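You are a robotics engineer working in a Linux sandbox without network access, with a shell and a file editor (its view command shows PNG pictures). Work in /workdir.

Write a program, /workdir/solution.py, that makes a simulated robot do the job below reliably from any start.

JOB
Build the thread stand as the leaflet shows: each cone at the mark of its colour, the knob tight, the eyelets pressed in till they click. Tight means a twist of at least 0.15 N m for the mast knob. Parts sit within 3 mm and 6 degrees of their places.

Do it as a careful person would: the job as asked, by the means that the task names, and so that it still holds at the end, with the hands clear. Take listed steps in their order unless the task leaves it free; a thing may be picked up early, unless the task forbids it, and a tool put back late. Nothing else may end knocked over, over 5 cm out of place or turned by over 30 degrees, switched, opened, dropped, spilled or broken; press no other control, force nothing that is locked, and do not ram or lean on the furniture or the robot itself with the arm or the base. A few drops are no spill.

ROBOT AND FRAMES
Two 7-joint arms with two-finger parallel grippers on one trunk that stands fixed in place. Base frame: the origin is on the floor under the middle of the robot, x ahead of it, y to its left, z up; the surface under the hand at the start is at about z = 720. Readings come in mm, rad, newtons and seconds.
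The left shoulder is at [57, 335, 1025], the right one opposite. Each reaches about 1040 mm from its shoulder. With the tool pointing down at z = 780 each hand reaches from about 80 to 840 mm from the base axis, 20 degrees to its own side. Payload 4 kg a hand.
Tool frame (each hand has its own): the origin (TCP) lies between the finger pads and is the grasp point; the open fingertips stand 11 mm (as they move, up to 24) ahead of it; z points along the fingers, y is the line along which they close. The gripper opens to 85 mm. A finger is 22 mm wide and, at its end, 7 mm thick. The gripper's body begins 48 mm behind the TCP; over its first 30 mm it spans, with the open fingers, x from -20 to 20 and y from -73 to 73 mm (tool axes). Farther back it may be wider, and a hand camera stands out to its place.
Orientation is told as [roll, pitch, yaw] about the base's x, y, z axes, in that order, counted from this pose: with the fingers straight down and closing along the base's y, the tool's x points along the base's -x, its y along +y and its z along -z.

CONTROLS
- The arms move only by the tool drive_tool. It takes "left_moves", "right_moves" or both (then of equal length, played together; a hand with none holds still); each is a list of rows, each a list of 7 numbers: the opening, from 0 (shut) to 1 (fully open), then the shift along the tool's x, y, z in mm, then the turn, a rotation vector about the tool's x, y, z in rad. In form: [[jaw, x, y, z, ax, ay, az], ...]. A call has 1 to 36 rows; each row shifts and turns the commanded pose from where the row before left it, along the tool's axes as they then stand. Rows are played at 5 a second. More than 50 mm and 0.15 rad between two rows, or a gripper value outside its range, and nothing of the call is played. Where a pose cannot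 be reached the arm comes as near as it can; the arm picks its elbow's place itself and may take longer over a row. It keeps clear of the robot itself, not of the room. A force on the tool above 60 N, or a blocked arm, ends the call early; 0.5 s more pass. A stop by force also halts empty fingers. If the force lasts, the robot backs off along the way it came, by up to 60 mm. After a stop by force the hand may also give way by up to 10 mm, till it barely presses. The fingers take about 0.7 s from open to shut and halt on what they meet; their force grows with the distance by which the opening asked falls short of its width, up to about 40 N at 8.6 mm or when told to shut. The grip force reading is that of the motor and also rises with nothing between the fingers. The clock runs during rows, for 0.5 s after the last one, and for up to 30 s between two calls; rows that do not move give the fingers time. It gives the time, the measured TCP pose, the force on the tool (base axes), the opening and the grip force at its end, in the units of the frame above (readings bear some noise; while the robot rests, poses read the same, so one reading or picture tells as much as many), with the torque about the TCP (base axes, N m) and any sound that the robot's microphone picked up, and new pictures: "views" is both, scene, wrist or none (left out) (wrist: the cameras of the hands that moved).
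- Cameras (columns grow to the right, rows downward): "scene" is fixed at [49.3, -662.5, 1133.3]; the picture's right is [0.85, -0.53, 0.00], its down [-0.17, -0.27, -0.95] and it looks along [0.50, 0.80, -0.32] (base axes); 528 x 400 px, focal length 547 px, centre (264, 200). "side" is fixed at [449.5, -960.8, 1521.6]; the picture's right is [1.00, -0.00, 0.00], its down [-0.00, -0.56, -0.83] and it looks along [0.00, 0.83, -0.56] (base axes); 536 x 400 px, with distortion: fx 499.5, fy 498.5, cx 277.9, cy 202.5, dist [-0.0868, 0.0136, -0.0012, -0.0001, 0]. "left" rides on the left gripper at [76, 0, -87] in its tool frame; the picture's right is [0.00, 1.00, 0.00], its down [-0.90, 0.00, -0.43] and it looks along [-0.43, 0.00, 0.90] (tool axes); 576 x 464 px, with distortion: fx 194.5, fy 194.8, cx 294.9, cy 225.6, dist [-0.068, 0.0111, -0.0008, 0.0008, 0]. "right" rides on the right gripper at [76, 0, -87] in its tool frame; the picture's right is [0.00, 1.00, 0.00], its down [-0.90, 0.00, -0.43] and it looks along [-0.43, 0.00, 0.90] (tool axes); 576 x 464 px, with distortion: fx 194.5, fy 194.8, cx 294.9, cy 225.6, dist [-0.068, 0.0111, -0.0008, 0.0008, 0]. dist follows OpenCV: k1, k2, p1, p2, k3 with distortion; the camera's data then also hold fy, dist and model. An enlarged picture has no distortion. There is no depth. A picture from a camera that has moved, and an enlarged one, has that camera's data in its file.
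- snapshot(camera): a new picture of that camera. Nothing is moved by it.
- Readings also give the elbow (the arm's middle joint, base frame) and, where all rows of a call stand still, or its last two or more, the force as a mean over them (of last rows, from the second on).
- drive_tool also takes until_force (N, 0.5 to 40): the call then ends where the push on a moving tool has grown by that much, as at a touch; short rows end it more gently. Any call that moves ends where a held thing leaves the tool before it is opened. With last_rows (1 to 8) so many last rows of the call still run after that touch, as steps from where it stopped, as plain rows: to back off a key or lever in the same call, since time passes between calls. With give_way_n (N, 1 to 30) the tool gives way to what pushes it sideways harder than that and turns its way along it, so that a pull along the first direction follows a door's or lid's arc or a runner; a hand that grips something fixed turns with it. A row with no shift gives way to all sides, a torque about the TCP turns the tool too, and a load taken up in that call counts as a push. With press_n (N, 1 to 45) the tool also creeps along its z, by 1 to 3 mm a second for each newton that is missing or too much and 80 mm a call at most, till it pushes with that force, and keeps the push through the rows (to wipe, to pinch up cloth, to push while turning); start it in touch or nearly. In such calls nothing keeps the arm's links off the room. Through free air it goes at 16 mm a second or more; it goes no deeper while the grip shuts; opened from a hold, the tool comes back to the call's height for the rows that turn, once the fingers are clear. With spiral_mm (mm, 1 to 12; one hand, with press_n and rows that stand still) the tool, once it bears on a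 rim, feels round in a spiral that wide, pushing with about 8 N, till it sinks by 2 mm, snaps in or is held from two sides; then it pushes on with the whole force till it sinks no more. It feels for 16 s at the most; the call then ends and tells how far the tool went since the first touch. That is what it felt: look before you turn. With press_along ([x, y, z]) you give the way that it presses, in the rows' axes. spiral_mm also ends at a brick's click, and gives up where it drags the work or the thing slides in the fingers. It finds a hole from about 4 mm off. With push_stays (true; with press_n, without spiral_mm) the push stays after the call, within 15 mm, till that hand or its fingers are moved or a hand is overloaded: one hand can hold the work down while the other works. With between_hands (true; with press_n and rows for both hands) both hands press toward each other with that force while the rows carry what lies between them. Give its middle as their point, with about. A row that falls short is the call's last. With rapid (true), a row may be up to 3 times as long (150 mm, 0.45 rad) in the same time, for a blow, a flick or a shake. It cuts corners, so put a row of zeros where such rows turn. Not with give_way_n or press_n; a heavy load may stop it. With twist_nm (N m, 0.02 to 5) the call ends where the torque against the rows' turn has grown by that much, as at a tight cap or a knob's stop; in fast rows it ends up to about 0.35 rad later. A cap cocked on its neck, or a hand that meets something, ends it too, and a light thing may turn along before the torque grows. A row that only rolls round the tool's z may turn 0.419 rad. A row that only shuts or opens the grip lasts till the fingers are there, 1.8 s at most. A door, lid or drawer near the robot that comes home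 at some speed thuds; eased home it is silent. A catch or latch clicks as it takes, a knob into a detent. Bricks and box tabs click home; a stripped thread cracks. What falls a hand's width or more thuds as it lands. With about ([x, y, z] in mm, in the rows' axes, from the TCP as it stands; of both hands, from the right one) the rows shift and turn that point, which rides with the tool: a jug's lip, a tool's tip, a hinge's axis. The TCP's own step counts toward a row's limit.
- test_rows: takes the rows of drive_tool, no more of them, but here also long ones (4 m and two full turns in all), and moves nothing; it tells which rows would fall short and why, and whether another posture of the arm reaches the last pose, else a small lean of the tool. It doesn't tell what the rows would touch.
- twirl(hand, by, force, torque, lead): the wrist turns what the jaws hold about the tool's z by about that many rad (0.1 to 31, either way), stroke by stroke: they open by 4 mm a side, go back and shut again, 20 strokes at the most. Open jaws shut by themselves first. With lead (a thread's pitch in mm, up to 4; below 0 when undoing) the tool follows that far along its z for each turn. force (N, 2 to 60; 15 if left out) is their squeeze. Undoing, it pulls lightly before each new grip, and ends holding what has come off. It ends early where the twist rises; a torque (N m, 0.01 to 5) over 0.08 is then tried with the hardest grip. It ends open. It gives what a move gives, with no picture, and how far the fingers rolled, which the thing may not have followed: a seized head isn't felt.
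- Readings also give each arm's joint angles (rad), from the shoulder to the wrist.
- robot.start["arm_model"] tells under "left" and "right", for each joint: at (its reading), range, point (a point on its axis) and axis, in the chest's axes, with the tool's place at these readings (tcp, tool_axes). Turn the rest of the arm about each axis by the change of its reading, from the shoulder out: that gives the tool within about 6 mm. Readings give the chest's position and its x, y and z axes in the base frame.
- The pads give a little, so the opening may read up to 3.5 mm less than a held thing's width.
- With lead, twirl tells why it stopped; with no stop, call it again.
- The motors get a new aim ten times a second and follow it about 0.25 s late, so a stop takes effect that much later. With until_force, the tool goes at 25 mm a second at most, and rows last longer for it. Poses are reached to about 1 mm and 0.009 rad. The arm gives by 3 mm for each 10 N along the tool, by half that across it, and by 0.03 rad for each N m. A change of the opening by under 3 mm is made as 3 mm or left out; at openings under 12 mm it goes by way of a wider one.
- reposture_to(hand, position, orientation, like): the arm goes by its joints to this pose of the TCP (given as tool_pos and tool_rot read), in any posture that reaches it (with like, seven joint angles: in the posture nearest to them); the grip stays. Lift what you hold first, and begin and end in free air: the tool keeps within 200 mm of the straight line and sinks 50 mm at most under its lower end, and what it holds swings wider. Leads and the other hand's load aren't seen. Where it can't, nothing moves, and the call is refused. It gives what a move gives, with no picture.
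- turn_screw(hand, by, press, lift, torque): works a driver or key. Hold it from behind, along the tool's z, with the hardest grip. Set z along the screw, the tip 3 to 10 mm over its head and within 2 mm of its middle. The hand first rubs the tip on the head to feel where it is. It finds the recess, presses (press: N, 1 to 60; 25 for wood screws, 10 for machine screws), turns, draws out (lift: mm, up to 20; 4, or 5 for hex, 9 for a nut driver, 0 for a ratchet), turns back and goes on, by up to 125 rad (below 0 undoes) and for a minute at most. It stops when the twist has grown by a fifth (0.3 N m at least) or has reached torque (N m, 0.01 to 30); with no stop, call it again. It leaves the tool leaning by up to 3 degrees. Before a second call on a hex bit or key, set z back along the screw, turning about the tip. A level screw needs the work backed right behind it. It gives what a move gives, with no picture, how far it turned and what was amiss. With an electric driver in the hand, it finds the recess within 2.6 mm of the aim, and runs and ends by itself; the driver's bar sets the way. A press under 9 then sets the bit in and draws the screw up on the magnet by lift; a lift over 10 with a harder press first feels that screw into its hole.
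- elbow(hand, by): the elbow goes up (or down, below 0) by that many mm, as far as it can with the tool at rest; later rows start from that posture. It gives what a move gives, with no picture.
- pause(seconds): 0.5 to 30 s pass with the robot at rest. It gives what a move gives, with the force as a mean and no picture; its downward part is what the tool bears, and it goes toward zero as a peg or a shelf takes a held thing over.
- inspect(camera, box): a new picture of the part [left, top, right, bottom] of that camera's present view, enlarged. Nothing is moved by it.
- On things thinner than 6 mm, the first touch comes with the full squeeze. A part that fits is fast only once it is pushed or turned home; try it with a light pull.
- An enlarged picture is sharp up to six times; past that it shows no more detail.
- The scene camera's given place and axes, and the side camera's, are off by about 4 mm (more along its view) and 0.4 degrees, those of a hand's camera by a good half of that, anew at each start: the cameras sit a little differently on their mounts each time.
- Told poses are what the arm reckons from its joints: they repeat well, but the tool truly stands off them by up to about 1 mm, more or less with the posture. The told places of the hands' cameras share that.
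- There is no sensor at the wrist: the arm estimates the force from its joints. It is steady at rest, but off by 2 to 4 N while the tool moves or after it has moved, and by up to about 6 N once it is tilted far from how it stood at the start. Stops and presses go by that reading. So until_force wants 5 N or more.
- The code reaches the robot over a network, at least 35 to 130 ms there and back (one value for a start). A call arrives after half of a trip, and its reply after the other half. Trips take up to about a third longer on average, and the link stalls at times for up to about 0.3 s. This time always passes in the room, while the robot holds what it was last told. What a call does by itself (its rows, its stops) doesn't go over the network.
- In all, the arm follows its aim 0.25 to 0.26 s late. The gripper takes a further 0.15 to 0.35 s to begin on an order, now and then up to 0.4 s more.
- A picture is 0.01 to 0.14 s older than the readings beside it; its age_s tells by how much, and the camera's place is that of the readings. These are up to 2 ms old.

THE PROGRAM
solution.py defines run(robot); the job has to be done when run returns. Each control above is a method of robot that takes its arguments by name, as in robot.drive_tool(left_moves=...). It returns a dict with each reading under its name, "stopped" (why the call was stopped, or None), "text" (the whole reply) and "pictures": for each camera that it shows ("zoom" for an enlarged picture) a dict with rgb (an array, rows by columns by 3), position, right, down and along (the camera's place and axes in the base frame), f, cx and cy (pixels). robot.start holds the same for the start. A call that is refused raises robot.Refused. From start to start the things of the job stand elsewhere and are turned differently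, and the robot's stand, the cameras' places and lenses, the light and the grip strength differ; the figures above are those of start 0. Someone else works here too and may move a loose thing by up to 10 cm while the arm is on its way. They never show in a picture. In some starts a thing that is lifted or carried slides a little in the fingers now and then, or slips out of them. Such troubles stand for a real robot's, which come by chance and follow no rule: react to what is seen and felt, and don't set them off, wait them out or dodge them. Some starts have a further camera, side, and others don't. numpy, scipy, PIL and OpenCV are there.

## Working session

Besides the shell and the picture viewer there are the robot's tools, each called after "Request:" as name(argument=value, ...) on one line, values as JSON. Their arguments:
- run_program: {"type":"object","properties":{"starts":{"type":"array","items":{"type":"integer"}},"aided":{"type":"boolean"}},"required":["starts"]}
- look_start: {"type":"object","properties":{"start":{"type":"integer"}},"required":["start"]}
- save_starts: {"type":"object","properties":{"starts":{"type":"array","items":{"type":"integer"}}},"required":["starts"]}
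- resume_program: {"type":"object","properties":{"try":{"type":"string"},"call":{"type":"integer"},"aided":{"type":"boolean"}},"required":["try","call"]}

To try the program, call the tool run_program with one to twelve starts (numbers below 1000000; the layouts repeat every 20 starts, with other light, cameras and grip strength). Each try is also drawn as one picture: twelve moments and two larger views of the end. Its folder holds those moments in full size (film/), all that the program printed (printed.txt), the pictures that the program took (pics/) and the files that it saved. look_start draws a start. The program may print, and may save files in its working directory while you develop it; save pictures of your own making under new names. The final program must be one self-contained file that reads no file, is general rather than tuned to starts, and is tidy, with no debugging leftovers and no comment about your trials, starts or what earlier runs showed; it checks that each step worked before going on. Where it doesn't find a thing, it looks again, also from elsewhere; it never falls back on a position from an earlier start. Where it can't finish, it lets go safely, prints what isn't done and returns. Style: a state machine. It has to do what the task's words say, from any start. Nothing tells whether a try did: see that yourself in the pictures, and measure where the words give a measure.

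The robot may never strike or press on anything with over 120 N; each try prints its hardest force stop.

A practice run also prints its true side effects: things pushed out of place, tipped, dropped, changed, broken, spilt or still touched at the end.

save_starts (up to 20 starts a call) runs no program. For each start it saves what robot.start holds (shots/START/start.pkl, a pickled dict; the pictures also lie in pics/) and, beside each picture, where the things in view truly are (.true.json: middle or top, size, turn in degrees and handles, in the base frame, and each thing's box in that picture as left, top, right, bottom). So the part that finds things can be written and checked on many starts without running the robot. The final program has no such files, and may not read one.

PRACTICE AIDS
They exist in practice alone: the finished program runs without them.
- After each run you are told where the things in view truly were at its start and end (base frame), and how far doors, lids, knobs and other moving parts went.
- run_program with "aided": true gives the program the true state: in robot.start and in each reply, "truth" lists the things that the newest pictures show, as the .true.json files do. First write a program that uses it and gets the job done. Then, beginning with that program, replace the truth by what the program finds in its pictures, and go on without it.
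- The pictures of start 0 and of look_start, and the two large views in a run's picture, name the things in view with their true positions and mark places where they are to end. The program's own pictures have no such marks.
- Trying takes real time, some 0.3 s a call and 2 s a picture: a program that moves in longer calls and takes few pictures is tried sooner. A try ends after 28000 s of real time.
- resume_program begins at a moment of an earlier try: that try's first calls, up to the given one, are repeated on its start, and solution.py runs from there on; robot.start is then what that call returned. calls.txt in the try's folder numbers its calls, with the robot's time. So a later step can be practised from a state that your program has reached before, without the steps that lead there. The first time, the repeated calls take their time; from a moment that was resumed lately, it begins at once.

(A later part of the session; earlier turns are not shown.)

Request:
run_program(starts=[700,721,742,763,784,805])

```text
start 700: the program ran to its end; ended at 1085 s after 679 calls; force stops 0; side effects: none; picture: runs/028_start700/film.png
truly, at the start (base frame, mm): thread stand base middle [490.0, 108.0, 762.0], turned -95.0 degrees; rubber pad middle [341.0, 389.0, 724.0], turned 94.0 degrees; cone holder middle [356.0, -166.0, 740.0], turned -139.0 degrees; blue thread cone middle [445.0, 383.0, 774.0], turned -111.0 degrees; rubber pad middle [363.0, 288.0, 724.0], turned -96.0 degrees; cone holder middle [252.0, 234.0, 740.0], turned 179.0 degrees; red thread cone middle [535.0, 371.0, 774.0], turned -94.0 degrees; rubber pad middle [255.0, 331.0, 724.0], turned 74.0 degrees; cone holder middle [697.0, -138.0, 740.0], turned -81.0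 degrees; yellow thread cone middle [485.0, 288.0, 774.0], turned -107.0 degrees; lower mast middle [476.0, -90.0, 787.0], turned -94.0 degrees; mast coupler middle [355.0, -22.0, 752.0], turned 27.0 degrees; threaded mast middle [522.0, -93.0, 798.0], turned -94.0 degrees; guide arm middle [344.0, 130.0, 730.0], turned 78.0 degrees; mast knob middle [434.0, -202.0, 727.0], turned 111.0 degrees; thread eyelet middle [365.0, -82.0, 752.0], turned -94.0 degrees
truly, at the end (base frame, mm): thread stand base middle [490.0, 108.0, 762.0], turned -95.0 degrees; rubber pad middle [479.0, 109.0, 738.0], turned 59.0 degrees; cone holder middle [472.0, 31.0, 763.0], turned -129.0 degrees; blue thread cone middle [484.0, 187.0, 797.0], turned -130.0 degrees; rubber pad middle [472.0, 31.0, 738.0], turned -132.0 degrees; red thread cone middle [479.0, 109.0, 797.0], turned -129.0 degrees; rubber pad middle [485.0, 187.0, 738.0], turned -21.0 degrees; cone holder middle [478.0, 109.0, 763.0], turned 169.0 degrees; yellow thread cone middle [471.0, 31.0, 797.0], turned -142.0 degrees; lower mast middle [532.0, 104.0, 794.0], turned -95.0 degrees; mast coupler middle [531.0, 105.0, 856.0], turned 85.0 degrees; threaded mast middle [528.0, 105.0, 929.0], turned -95.0 degrees; guide arm middle [499.0, 107.0, 977.0], turned -96.0 degrees; mast knob middle [525.0, 105.0, 995.0], turned 106.0 degrees; thread eyelet middle [472.0, 110.0, 976.0], turned -66.0 degrees; thread eyelet middle [480.0, 188.0, 977.0], turned -67.0 degrees
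The thread stand is built.

start 721: the program ran to its end; ended at 1131 s after 694 calls; force stops 0; side effects: none; picture: runs/028_start721/film.png
truly, at the start (base frame, mm): thread stand base middle [588.0, -80.0, 762.0], turned -90.0 degrees; rubber pad middle [353.0, 12.0, 724.0], turned 84.0 degrees; cone holder middle [394.0, -402.0, 740.0], turned -60.0 degrees; blue thread cone middle [552.0, 178.0, 774.0], turned -96.0 degrees; rubber pad middle [503.0, 94.0, 724.0], turned -122.0 degrees; cone holder middle [348.0, -64.0, 740.0], turned 173.0 degrees; red thread cone middle [625.0, 190.0, 774.0], turned -89.0 degrees; rubber pad middle [402.0, 162.0, 724.0], turned -81.0 degrees; cone holder middle [392.0, -303.0, 740.0], turned -111.0 degrees; yellow thread cone middle [619.0, 105.0, 774.0], turned -92.0 degrees; lower mast middle [580.0, -243.0, 787.0], turned -89.0 degrees; mast coupler middle [547.0, -361.0, 752.0], turned -128.0 degrees; threaded mast middle [626.0, -243.0, 798.0], turned -89.0 degrees; guide arm middle [460.0, -76.0, 730.0], turned -91.0 degrees; mast knob middle [651.0, -354.0, 727.0], turned -25.0 degrees; thread eyelet middle [468.0, -244.0, 752.0], turned -89.0 degrees
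truly, at the end (base frame, mm): thread stand base middle [588.0, -80.0, 762.0], turned -90.0 degrees; rubber pad middle [577.0, -2.0, 738.0], turned 84.0 degrees; cone holder middle [577.0, -158.0, 763.0], turned -29.0 degrees; blue thread cone middle [578.0, -2.0, 797.0], turned -112.0 degrees; rubber pad middle [577.0, -158.0, 738.0], turned -152.0 degrees; cone holder middle [578.0, -80.0, 763.0], turned -171.0 degrees; red thread cone middle [578.0, -79.0, 797.0], turned -89.0 degrees; rubber pad middle [577.0, -80.0, 738.0], turned -97.0 degrees; cone holder middle [577.0, -2.0, 763.0], turned -81.0 degrees; yellow thread cone middle [577.0, -158.0, 797.0], turned -77.0 degrees; lower mast middle [631.0, -80.0, 794.0], turned -90.0 degrees; mast coupler middle [630.0, -80.0, 856.0], turned -90.0 degrees; threaded mast middle [627.0, -80.0, 929.0], turned -90.0 degrees; guide arm middle [598.0, -79.0, 977.0], turned -91.0 degrees; mast knob middle [624.0, -79.0, 995.0], turned -28.0 degrees; thread eyelet middle [571.0, -79.0, 976.0], turned 60.0 degrees
The thread stand is built.

start 742: the program ran to its end; ended at 1183 s after 770 calls; force stops 0; side effects: none; picture: runs/028_start742/film.png
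truly, at the start (base frame, mm): thread stand base middle [495.0, -74.0, 762.0], turned -88.0 degrees; rubber pad middle [336.0, 178.0, 724.0], turned 177.0 degrees; cone holder middle [299.0, -353.0, 740.0], turned -132.0 degrees; blue thread cone middle [438.0, 163.0, 774.0], turned -110.0 degrees; rubber pad middle [332.0, 72.0, 724.0], turned 126.0 degrees; cone holder middle [274.0, -156.0, 740.0], turned -126.0 degrees; red thread cone middle [531.0, 177.0, 774.0], turned -93.0 degrees; rubber pad middle [253.0, 167.0, 724.0], turned 23.0 degrees; cone holder middle [303.0, -275.0, 740.0], turned -94.0 degrees; yellow thread cone middle [549.0, 99.0, 774.0], turned -89.0 degrees; lower mast middle [502.0, -300.0, 787.0], turned -104.0 degrees; mast coupler middle [371.0, -213.0, 752.0], turned -115.0 degrees; threaded mast middle [547.0, -311.0, 798.0], turned -104.0 degrees; guide arm middle [362.0, -82.0, 730.0], turned -91.0 degrees; mast knob middle [580.0, -400.0, 727.0], turned 26.0 degrees; thread eyelet middle [393.0, -274.0, 752.0], turned -104.0 degrees
truly, at the end (base frame, mm): thread stand base middle [469.0, -115.0, 762.0], turned -89.0 degrees; rubber pad middle [458.0, -115.0, 738.0], turned 164.0 degrees; cone holder middle [456.0, -37.0, 763.0], turned -96.0 degrees; blue thread cone middle [457.0, -36.0, 797.0], turned -124.0 degrees; rubber pad middle [459.0, -194.0, 738.0], turned 81.0 degrees; cone holder middle [459.0, -194.0, 763.0], turned -140.0 degrees; red thread cone middle [459.0, -115.0, 797.0], turned -122.0 degrees; rubber pad middle [457.0, -38.0, 738.0], turned 38.0 degrees; cone holder middle [458.0, -116.0, 763.0], turned -79.0 degrees; yellow thread cone middle [459.0, -193.0, 797.0], turned -88.0 degrees; lower mast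 middle [511.0, -115.0, 794.0], turned -89.0 degrees; mast coupler middle [510.0, -115.0, 856.0], turned -89.0 degrees; threaded mast middle [507.0, -115.0, 929.0], turned -89.0 degrees; guide arm middle [478.0, -115.0, 977.0], turned -90.0 degrees; mast knob middle [504.0, -115.0, 995.0], turned 28.0 degrees; thread eyelet middle [451.0, -115.0, 976.0], turned 60.0 degrees
The thread stand is built.

start 763: the program ran to its end; ended at 1551 s after 966 calls; force stops 0; side effects: none; picture: runs/028_start763/film.png
truly, at the start (base frame, mm): thread stand base middle [498.0, 72.0, 762.0], turned -90.0 degrees; rubber pad middle [292.0, 322.0, 724.0], turned -120.0 degrees; cone holder middle [499.0, -202.0, 740.0], turned 109.0 degrees; blue thread cone middle [384.0, 227.0, 774.0], turned -109.0 degrees; rubber pad middle [248.0, 120.0, 724.0], turned -38.0 degrees; cone holder middle [565.0, -245.0, 740.0], turned 68.0 degrees; red thread cone middle [646.0, 343.0, 774.0], turned 115.0 degrees; rubber pad middle [280.0, 234.0, 724.0], turned -2.0 degrees; cone holder middle [276.0, -252.0, 740.0], turned -68.0 degrees; yellow thread cone middle [498.0, 269.0, 774.0], turned -113.0 degrees; lower mast middle [469.0, -105.0, 787.0], turned -95.0 degrees; mast coupler middle [459.0, -267.0, 752.0], turned -135.0 degrees; threaded mast middle [515.0, -109.0, 798.0], turned -95.0 degrees; guide arm middle [354.0, 75.0, 730.0], turned -98.0 degrees; mast knob middle [639.0, -197.0, 727.0], turned 47.0 degrees; thread eyelet middle [357.0, -95.0, 752.0], turned -95.0 degrees
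truly, at the end (base frame, mm): thread stand base middle [498.0, 72.0, 762.0], turned -90.0 degrees; rubber pad middle [486.0, 150.0, 738.0], turned -135.0 degrees; cone holder middle [487.0, -6.0, 763.0], turned -130.0 degrees; blue thread cone middle [486.0, 150.0, 797.0], turned -109.0 degrees; rubber pad middle [488.0, -6.0, 738.0], turned -22.0 degrees; cone holder middle [487.0, 150.0, 763.0], turned 121.0 degrees; red thread cone middle [488.0, 73.0, 797.0], turned 90.0 degrees; rubber pad middle [486.0, 72.0, 738.0], turned -47.0 degrees; cone holder middle [487.0, 73.0, 763.0], turned 66.0 degrees; yellow thread cone middle [487.0, -5.0, 797.0], turned -143.0 degrees; lower mast middle [540.0, 73.0, 794.0], turned -90.0 degrees; mast coupler middle [539.0, 73.0, 856.0], turned -90.0 degrees; threaded mast middle [536.0, 72.0, 929.0], turned 0.0 degrees; guide arm middle [507.0, 72.0, 977.0], turned -90.0 degrees; mast knob middle [533.0, 71.0, 995.0], turned -23.0 degrees; thread eyelet middle [480.0, 72.0, 976.0], turned -91.0 degrees
The thread stand is built.

start 784: the program ran to its end; ended at 2253 s after 1006 calls; force stops 0; side effects: none; picture: runs/028_start784/film.png
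truly, at the start (base frame, mm): thread stand base middle [540.0, -36.0, 762.0], turned -88.0 degrees; rubber pad middle [420.0, 179.0, 724.0], turned 3.0 degrees; cone holder middle [764.0, -309.0, 740.0], turned -96.0 degrees; blue thread cone middle [502.0, 215.0, 774.0], turned -97.0 degrees; rubber pad middle [280.0, 9.0, 724.0], turned 109.0 degrees; cone holder middle [438.0, -358.0, 740.0], turned -24.0 degrees; red thread cone middle [582.0, 232.0, 774.0], turned -90.0 degrees; rubber pad middle [313.0, 226.0, 724.0], turned -119.0 degrees; cone holder middle [315.0, -168.0, 740.0], turned -152.0 degrees; yellow thread cone middle [581.0, 151.0, 774.0], turned -85.0 degrees; lower mast middle [495.0, -235.0, 787.0], turned -77.0 degrees; mast coupler middle [442.0, -434.0, 752.0], turned 176.0 degrees; threaded mast middle [540.0, -225.0, 798.0], turned -77.0 degrees; guide arm middle [390.0, 16.0, 730.0], turned -101.0 degrees; mast knob middle [568.0, -329.0, 727.0], turned -41.0 degrees; thread eyelet middle [386.0, -260.0, 752.0], turned -77.0 degrees
truly, at the end (base frame, mm): thread stand base middle [540.0, -36.0, 762.0], turned -88.0 degrees; rubber pad middle [530.0, -37.0, 738.0], turned -24.0 degrees; cone holder middle [526.0, 41.0, 763.0], turned 155.0 degrees; blue thread cone middle [526.0, 41.0, 797.0], turned -115.0 degrees; rubber pad middle [532.0, -114.0, 738.0], turned 80.0 degrees; cone holder middle [532.0, -114.0, 763.0], turned 8.0 degrees; red thread cone middle [529.0, -37.0, 797.0], turned -103.0 degrees; rubber pad middle [526.0, 41.0, 738.0], turned -133.0 degrees; cone holder middle [529.0, -36.0, 763.0], turned -149.0 degrees; yellow thread cone middle [532.0, -115.0, 797.0], turned -128.0 degrees; lower mast middle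 [583.0, -34.0, 794.0], turned 92.0 degrees; mast coupler middle [582.0, -34.0, 856.0], turned -178.0 degrees; threaded mast middle [579.0, -33.0, 929.0], turned -88.0 degrees; guide arm middle [550.0, -33.0, 977.0], turned -89.0 degrees; mast knob middle [576.0, -32.0, 995.0], turned -45.0 degrees; thread eyelet middle [525.0, -112.0, 977.0], turned 63.0 degrees
The thread stand is built.

start 805: the program ran to its end; ended at 1165 s after 727 calls; force stops 0; side effects: none; picture: runs/028_start805/film.png
truly, at the start (base frame, mm): thread stand base middle [500.0, 80.0, 762.0], turned -87.0 degrees; rubber pad middle [280.0, 248.0, 724.0], turned -118.0 degrees; cone holder middle [617.0, -262.0, 740.0], turned 120.0 degrees; blue thread cone middle [407.0, 322.0, 774.0], turned -117.0 degrees; rubber pad middle [367.0, 240.0, 724.0], turned -90.0 degrees; cone holder middle [266.0, 52.0, 740.0], turned 178.0 degrees; red thread cone middle [716.0, 332.0, 774.0], turned 133.0 degrees; rubber pad middle [295.0, -143.0, 724.0], turned -16.0 degrees; cone holder middle [325.0, -254.0, 740.0], turned -104.0 degrees; yellow thread cone middle [526.0, 274.0, 774.0], turned -92.0 degrees; lower mast middle [486.0, -108.0, 787.0], turned -87.0 degrees; mast coupler middle [337.0, -27.0, 752.0], turned 96.0 degrees; threaded mast middle [532.0, -106.0, 798.0], turned -87.0 degrees; guide arm middle [362.0, 97.0, 730.0], turned -83.0 degrees; mast knob middle [490.0, -256.0, 727.0], turned -78.0 degrees; thread eyelet middle [375.0, -114.0, 752.0], turned -87.0 degrees
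truly, at the end (base frame, mm): thread stand base middle [500.0, 80.0, 762.0], turned -87.0 degrees; rubber pad middle [485.0, 157.0, 738.0], turned -116.0 degrees; blue thread cone middle [485.0, 158.0, 797.0], turned -145.0 degrees; rubber pad middle [494.0, 2.0, 738.0], turned -88.0 degrees; cone holder middle [493.0, 1.0, 763.0], turned -163.0 degrees; red thread cone middle [489.0, 79.0, 797.0], turned 107.0 degrees; rubber pad middle [490.0, 79.0, 738.0], turned -28.0 degrees; yellow thread cone middle [494.0, 1.0, 797.0], turned -135.0 degrees; lower mast middle [543.0, 82.0, 794.0], turned 93.0 degrees; mast coupler middle [542.0, 82.0, 856.0], turned 93.0 degrees; threaded mast middle [539.0, 82.0, 929.0], turned 3.0 degrees; guide arm middle [510.0, 80.0, 977.0], turned -87.0 degrees; mast knob middle [536.0, 81.0, 995.0], turned -69.0 degrees; thread eyelet middle [487.0, 1.0, 976.0], turned -86.0 degrees; thread eyelet middle [479.0, 156.0, 977.0], turned -59.0 degrees; thread eyelet middle [483.0, 78.0, 976.0], turned -72.0 degrees
The thread stand is built.
```

```bash
cd /workdir/runs; wc -l 021_*/calls.txt 028_*/calls.txt; ls 028_start784 028_start784/film; ls 028_start784/pics | wc -l; cat 028_start784/printed.txt | head; for r in 028_*; do echo -n "$r "; awk '{print $4}' $r/calls.txt | sort | uniq -c | tr '\n' ' ' | tr -s ' '; echo; done; awk '{d=$2-p; p=$2; if (d>14) printf "%s:%d ", $1, d}' 028_start784/calls.txt
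```

```text
   658 021_start300/calls.txt
   655 021_start323/calls.txt
   745 021_start350/calls.txt
   697 021_start362/calls.txt
   679 028_start700/calls.txt
   694 028_start721/calls.txt
   770 028_start742/calls.txt
   966 028_start763/calls.txt
  1006 028_start784/calls.txt
   727 028_start805/calls.txt
  7597 total
028_start784:
calls.txt
film
film.png
pics
printed.txt
solution.py

028_start784/film:
00_0s.png
01_63s.png
02_123s.png
03_186s.png
04_300s.png
05_471s.png
06_728s.png
07_954s.png
08_1250s.png
09_1461s.png
10_1842s.png
11_2253s.png
442
The thread stand is built.
028_start700  329 drive_tool 94 inspect 228 pause 2 reposture_to 26 snapshot 
028_start721  335 drive_tool 94 inspect 237 pause 2 reposture_to 26 snapshot 
028_start742  371 drive_tool 105 inspect 262 pause 4 reposture_to 28 snapshot 
028_start763  500 drive_tool 127 inspect 303 pause 6 reposture_to 30 snapshot 
028_start784  466 drive_tool 179 inspect 319 pause 4 reposture_to 38 snapshot 
028_start805  348 drive_tool 108 inspect 239 pause 4 reposture_to 28 snapshot 
6:15 457:26 466:31 475:34 485:34 495:31 514:19 523:34 533:34 543:34 553:31 572:27 581:30 601:18 611:31 620:31 629:32 638:30 657:23 666:30 686:19 695:30 715:19 725:31 734:31 743:29 
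```

View /workdir/runs/028_start784/film.png

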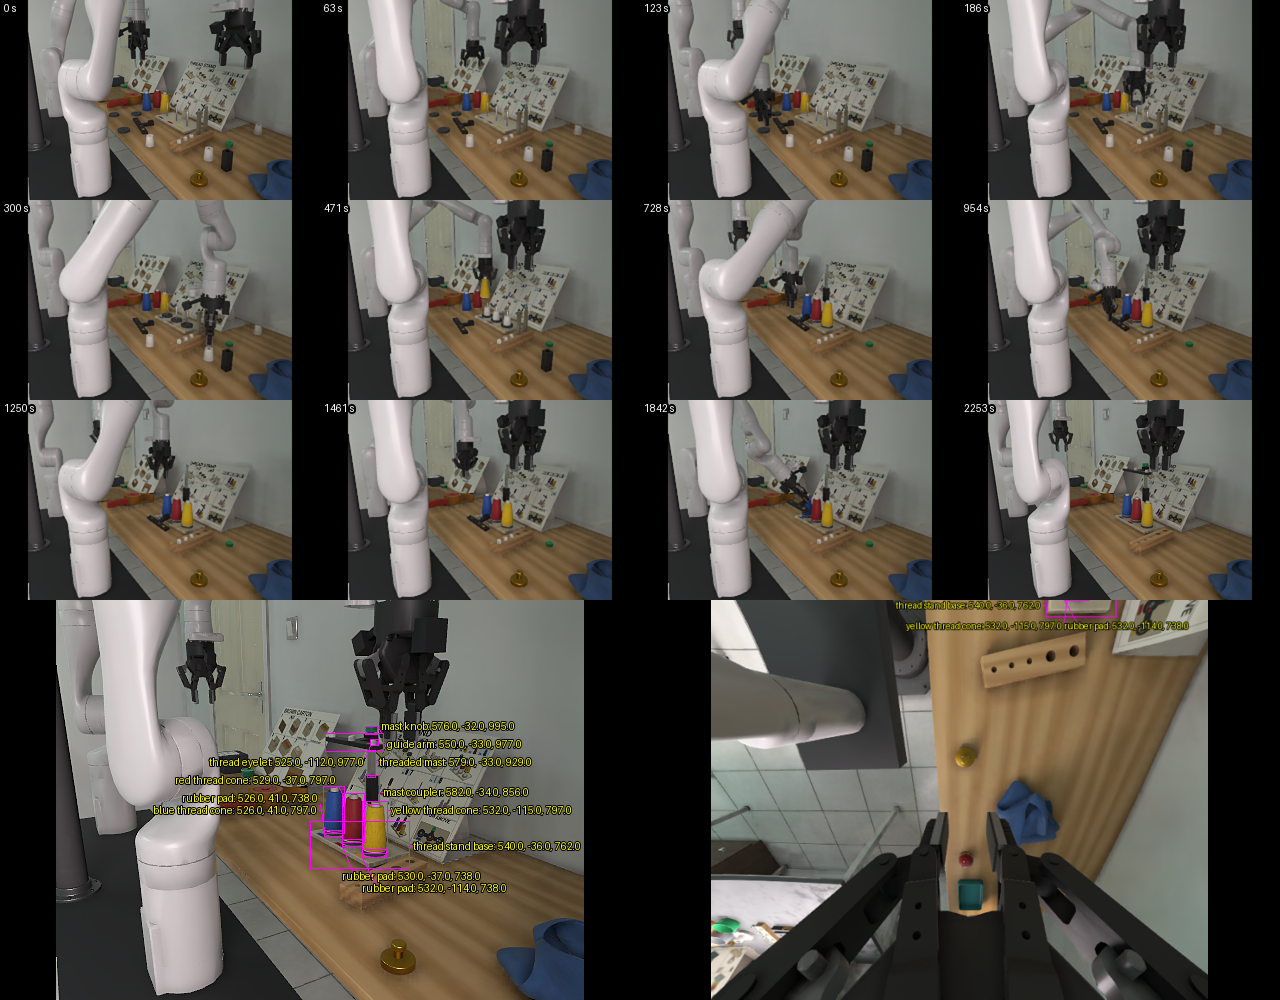

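```bash
cd /workdir; ls runs | tail -8; ls runs/028_start784 | head; cat runs/028_start784/printed.txt | tail -20; sed -n 395,470p runs/028_start784/calls.txt | cut -c1-200
```

```text
026_start674
027_start648
028_start700
028_start721
028_start742
028_start763
028_start784
028_start805
calls.txt
film
film.png
pics
printed.txt
solution.py
The thread stand is built.
395 657.8 s pause
396 658.5 s drive_tool
397 659.6 s pause
398 660.4 s drive_tool
399 661.4 s pause
400 666.0 s drive_tool
401 667.1 s pause
402 668.7 s drive_tool
403 670.4 s drive_tool
404 671.5 s pause
405 671.6 s inspect
406 672.8 s drive_tool
407 675.0 s drive_tool
408 676.1 s pause
409 676.1 s inspect
410 676.2 s snapshot
411 680.4 s drive_tool
412 681.5 s pause
413 682.9 s drive_tool
414 683.9 s pause
415 686.3 s drive_tool
416 690.9 s drive_tool
417 692.0 s pause
418 692.0 s inspect
419 692.2 s inspect
420 693.4 s drive_tool
421 694.4 s pause
422 695.2 s drive_tool
423 696.3 s pause
424 697.0 s drive_tool
425 698.1 s pause
426 702.7 s drive_tool
427 703.8 s pause
428 705.0 s drive_tool
429 707.3 s drive_tool
430 708.4 s pause
431 708.5 s inspect
432 709.9 s drive_tool
433 715.3 s drive_tool
434 716.4 s pause
435 716.5 s inspect
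436 716.6 s snapshot
437 719.1 s drive_tool
438 720.2 s pause
439 721.0 s drive_tool
440 722.0 s pause
441 723.4 s drive_tool
442 724.5 s pause
443 727.1 s drive_tool
444 728.5 s drive_tool
445 730.0 s drive_tool
446 735.2 s drive_tool
447 737.0 s reposture_to
448 740.4 s drive_tool
449 741.5 s pause
450 741.6 s inspect
451 742.9 s drive_tool
452 744.0 s pause
453 744.1 s inspect
454 745.7 s drive_tool
455 746.7 s pause
456 746.8 s inspect
457 773.0 s drive_tool
458 774.1 s pause
459 774.2 s inspect
460 775.6 s drive_tool
461 776.6 s pause
462 776.8 s inspect
463 778.4 s drive_tool
464 779.5 s pause
465 779.5 s inspect
466 811.4 s drive_tool
467 812.5 s pause
468 812.5 s inspect
469 813.9 s drive_tool
470 815.0 s pause
```

```bash
cd /workdir; wc -l dev/p*.py; cat dev/p6_scene.py
```

```text
   101 dev/p1_geom.py
   141 dev/p2_models.py
    94 dev/p2_pieces.py
   212 dev/p3_vision.py
   258 dev/p4_hand.py
   153 dev/p5_chart.py
   217 dev/p6_scene.py
   234 dev/p7_plan.py
   827 dev/p8_job.py
  2237 total

class Thing:
    """A thing of some kind, where it was last seen. It moves with the thing that it sits on."""

    def __init__(self, kind, pose, host=None):
        self.kind, self.host = kind, host
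        self.pose = pose

    @property
    def pose(self):
        return self.host.pose @ self.seat if self.host else self.seat

    @pose.setter
    def pose(self, pose):
        self.seat = self.host.pose.inverse() @ pose if self.host else pose

    @property
    def points(self):
        return self.pose(self.kind.corners)

    @property
    def middle(self):
        return self.pose(self.kind.middle)

    def put(self, pose, host=None):
        self.host = host
        self.pose = pose

    def land(self, pose):
        """Notes it on the table, right under a pose."""
        self.put(pose.raised(TABLE - pose(self.kind.corners)[:, 2].min()))

    def rides_on(self, other):
        return self.host is not None and (self.host is other or self.host.rides_on(other))

    def solids(self):
        return solids_of(self.kind.model, self.pose)


class Scene:
    """Everything that is known to stand on the table."""

    def __init__(self):
        self.things = []
        self.base = self.rack = self.room = self.bounds = None

    def add(self, kind, pose, host=None):
        self.things.append(Thing(kind, pose, host))
        return self.things[-1]

    def solids(self, *without):
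        return [solid for thing in self.things if thing not in without for solid in thing.solids()]

    def obstacles(self, *without):
        return self.solids(*without) + (self.room.solids() if self.room else [])

    def riders(self, host):
        return [thing for thing in self.things if thing.rides_on(host)]

    def is_over_table(self, place, margin):
        return not self.room or abs(self.room.pose.inverse()(place)[0]) < TABLE_DEPTH / 2 - margin

    def has_room(self, kind, pose, others):
        """Whether a thing could be there: on the table or on another thing, and not inside one."""
        points = pose(kind.skin)
        if not self.is_over_table(points.mean(0), 5):
            return False
        low = points[points[:, 2] < points[:, 2].min() + 8]
        borne = low[:, 2].min() < TABLE + 3 or gap(others, low - UP * 4, 1.0) < 0
        return borne and gap(others, points, 1.0) > -5 and gap(others, low.mean(0, keepdims=True) + UP * 3, 2.0) > 1

    def spot(self, chart, kind, poses, *without, tries=10):
        """Where the chart's pictures show things of a kind: merits and poses, the best first."""
        found, others = [], self.solids(*without)
        for score, guess in chart.guesses(kind, poses, 200):
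            if len(found) < tries and self.has_room(kind, guess, others):
                views = [view for view in chart.views if view.scale(guess.p) > 0.3]
                pose, support = match(views, kind, guess, 6 + kind.height / 8, others)
                found.append((float(np.sqrt(score * support)), pose))
        return sorted(found, key=lambda entry: -entry[0])

    def identify(self, views, thing, guess):
        """How close views show a part that rests somehow near a guess: the support for it, its pose and its host."""
        kind, solids = thing.kind, self.solids(thing)
        place = guess.middle
        under = [s for s in solids if s.high[2] < TABLE + 35 and s.gap(vec(*place[:2], s.low[2])[None], 9) < 9]
        levels = {TABLE, round(guess.points[:, 2].min()), *(round(solid.high[2]) for solid in under)}
        spindles = [spindle for spindle in self.base.pose([(0, y, 0) for y in ROWS])
                    if not kind.period and np.linalg.norm((spindle - place)[:2]) < 70]

        def likeliest(model, poses):
            trials = [slide_to_match(views, model, pose, 10 + kind.height / 6, solids) for pose in poses]
            trials.sort(key=lambda trial: -trial[0] - 0.15 * self.has_room(kind, trial[1], solids))
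            return [pose for score, pose in trials[:4]]

        def lying(model):
            poses = [pose.moved(vec(*(place - pose(kind.middle))[:2], level))
                     for level in levels for poses in lies_of(kind) for pose in poses]
            return [fit(views, model, pose, on_table(kind, pose), 6.0, solids)
                    for pose in [guess.pose, *likeliest(model, poses)]]

        def aslant(poses):
            for pose in likeliest(kind.model, poses):
                for reach in (12.0, 6.0):
                    ways = leeway((4, 4, 8), (0.15, 0.15, 0.15), lever=pose.p - pose(kind.middle))
                    pose, support = fit(views, kind.model, pose, ways, reach, solids)
                yield pose, support

        def attempts():
            yield flat, 0.0
            yield aslant([tipped(kind, pose, deg(angle)) for pose, _ in flat for angle in (-30, -15, 0, 15, 30)]), 0.08
            yield aslant([Pose(spindle + UP * height, turn(heading(deg(way)) * deg(tilt))) for spindle in spindles
                          for height in (55, 78) for tilt in (15, 32) for way in range(0, 360, 30)]), 0.08
            yield lying(kind.without(DULL)), 0.12

        def hangs(pose):
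            return pose.p[2] > TABLE + 40 and any(np.linalg.norm((pose.p - spindle)[:2]) < 12 for spindle in spindles)

        flat, found = lying(kind.model), [(0.0, guess.pose, None)]
        for fits, doubt in attempts():
            for pose, support in fits:
                if guess.host and pose.tilt < 0.1 and np.linalg.norm(pose.p - guess.pose.p) < 4:
                    found.append((support - doubt + 0.08, pose, guess.host))
                elif hangs(pose) or self.has_room(kind, pose, solids):
                    found.append((support - doubt, pose, None))
            if max(entry[0] for entry in found) >= 0.7:
                break
        return max(found, key=lambda entry: entry[0] + 0.05 * (entry[1].tilt < 0.1))

    def follow_up(self, chart, anchor):
        """Finds the base or the rack in a chart, with what it carries; tells whether it is there."""
        riders = self.riders(anchor)
        kind = rack_with([(t.kind, t.seat.p) for t in riders]) if anchor is self.rack else anchor.kind
        hiding = self.solids(anchor, *riders) if anchor is self.rack else self.solids(anchor)
        if fit(chart.views, kind.model, anchor.pose, on_table(kind, anchor.pose, 1.0), 3.0, hiding)[1] > 0.5:
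            return True
        found = [entry for pose in turns_of(kind, anchor.pose.yaw, deg(32), deg(8)) if probes(kind, pose)
                 for entry in self.spot(chart, kind, [pose], anchor, *riders, tries=1)]
        merit, pose = max(found, key=lambda entry: entry[0], default=(0, None))
        if merit > FOUND:
            anchor.pose = pose
        return merit > FOUND

    def room_round(self, thing):
        """A function that tells how far places are, seen from above, from all other things."""
        taken = KDTree(np.vstack([other.pose(other.kind.skin)[:, :2] for other in self.things if other is not thing]))
        return lambda places: taken.query(places[..., :2])[0]

    def way_out(self, thing):
        """The shifts, one after the other, by which a part can slide into the open; none if there is no way."""
        skin, room = thing.pose(thing.kind.skin), self.room_round(thing)
        others = [solid for solid in self.solids(thing) if solid.high[2] > skin[:, 2].min() + 4]
        least, queue, reached = gap(others, skin, 2.0) - 1, [(0.0, [(0, 0)])], set()
        while queue:
            cost, cells = heapq.heappop(queue)
            shift = vec(*cells[-1])
            if cells[-1] in reached or np.linalg.norm(shift) > 300 or gap(others, skin + shift, 2.0) < least:
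                continue
            reached.add(cells[-1])
            free = room(skin + shift).min()
            if free > 40 and len(cells) > 4 and self.is_over_table(thing.middle + shift, 40):
                return [vec(*cell) for cell in cells]
            for x, y in itertools.product((-8, 0, 8), repeat=2):
                further = [*cells, (shift[0] + x, shift[1] + y)]
                heapq.heappush(queue, (cost + np.hypot(x, y) * (1 + 20 / (free + 3)), further))
        return []

    def free_places(self, thing, near):
        """Places on the table with room for a part and the hand round it; the roomy ones near a point first."""
        grid = np.array([vec(self.room.pose.p[0] + x, y, TABLE)
                         for x in np.arange(-TABLE_DEPTH / 2 + 60, TABLE_DEPTH / 2 - 60, 20)
                         for y in np.arange(self.bounds[0] + 50, self.bounds[1] - 50, 20)])
        room = self.room_round(thing)(grid) - np.linalg.norm(thing.kind.corners[:, :2], axis=1).max()
        places = []
        for i in np.argsort(np.linalg.norm(grid - near, axis=1) / 10 - np.minimum(room, 90)):
            if room[i] > 20 and all(np.linalg.norm(grid[i] - place) > 70 for place in places):
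                places.append(grid[i])
        return places[:10]

    def layings(self, thing, rest, places):
        """The poses in which a part, resting in a certain way, fits on some places."""
        others, poses = self.solids(thing), []
        for place, yaw in itertools.product(places, np.arange(0, 6.2, deg(30))):
            pose = Pose.upright(place, yaw) @ rest
            if gap(others, pose(thing.kind.corners), 15.0) >= 15:
                poses.append(pose)
        return poses


def match(views, kind, guess, radius, solids, ways=None):
    """Fits a thing whose place is known within a radius, and its turn roughly."""
    yaws = (-8, -4, 0, 4, 8)
    if abs(guess.R[2, 2]) > 0.95:
        yaws = {0: [0], np.pi / 2: range(-30, 46, 15)}.get(kind.period, yaws)
    trials = [slide_to_match(views, kind.model, guess.nudged(np.r_[0, 0, 0, UP * deg(yaw)]), radius, solids)
              for yaw in yaws]
    best = max(trials, key=lambda trial: trial[0])[1]
    return fit(views, kind.model, best, on_table(kind, best) if ways is None else ways, 4.0, solids)


def refit(views, kind, pose, ways, radius, solids):
    """Fits a thing where it should be; if the pictures do not bear that out, within a radius."""
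    found = fit(views, kind.model, pose, ways, 4.0, solids)
    if found[1] < 0.7:
        found = max(found, match(views, kind, pose, radius, solids, ways), key=lambda entry: entry[1])
    return found


def shown(view, kind, pose, solids):
    """The share of a thing's outline that a view should show."""
    return Edges(view, kind.model, pose, solids).share


def gap(solids, points, limit):
    low, high = points.min(0) - limit, points.max(0) + limit
    return min([limit] + [s.gap(points, limit) for s in solids if np.all(s.low < high) and np.all(s.high > low)])
```

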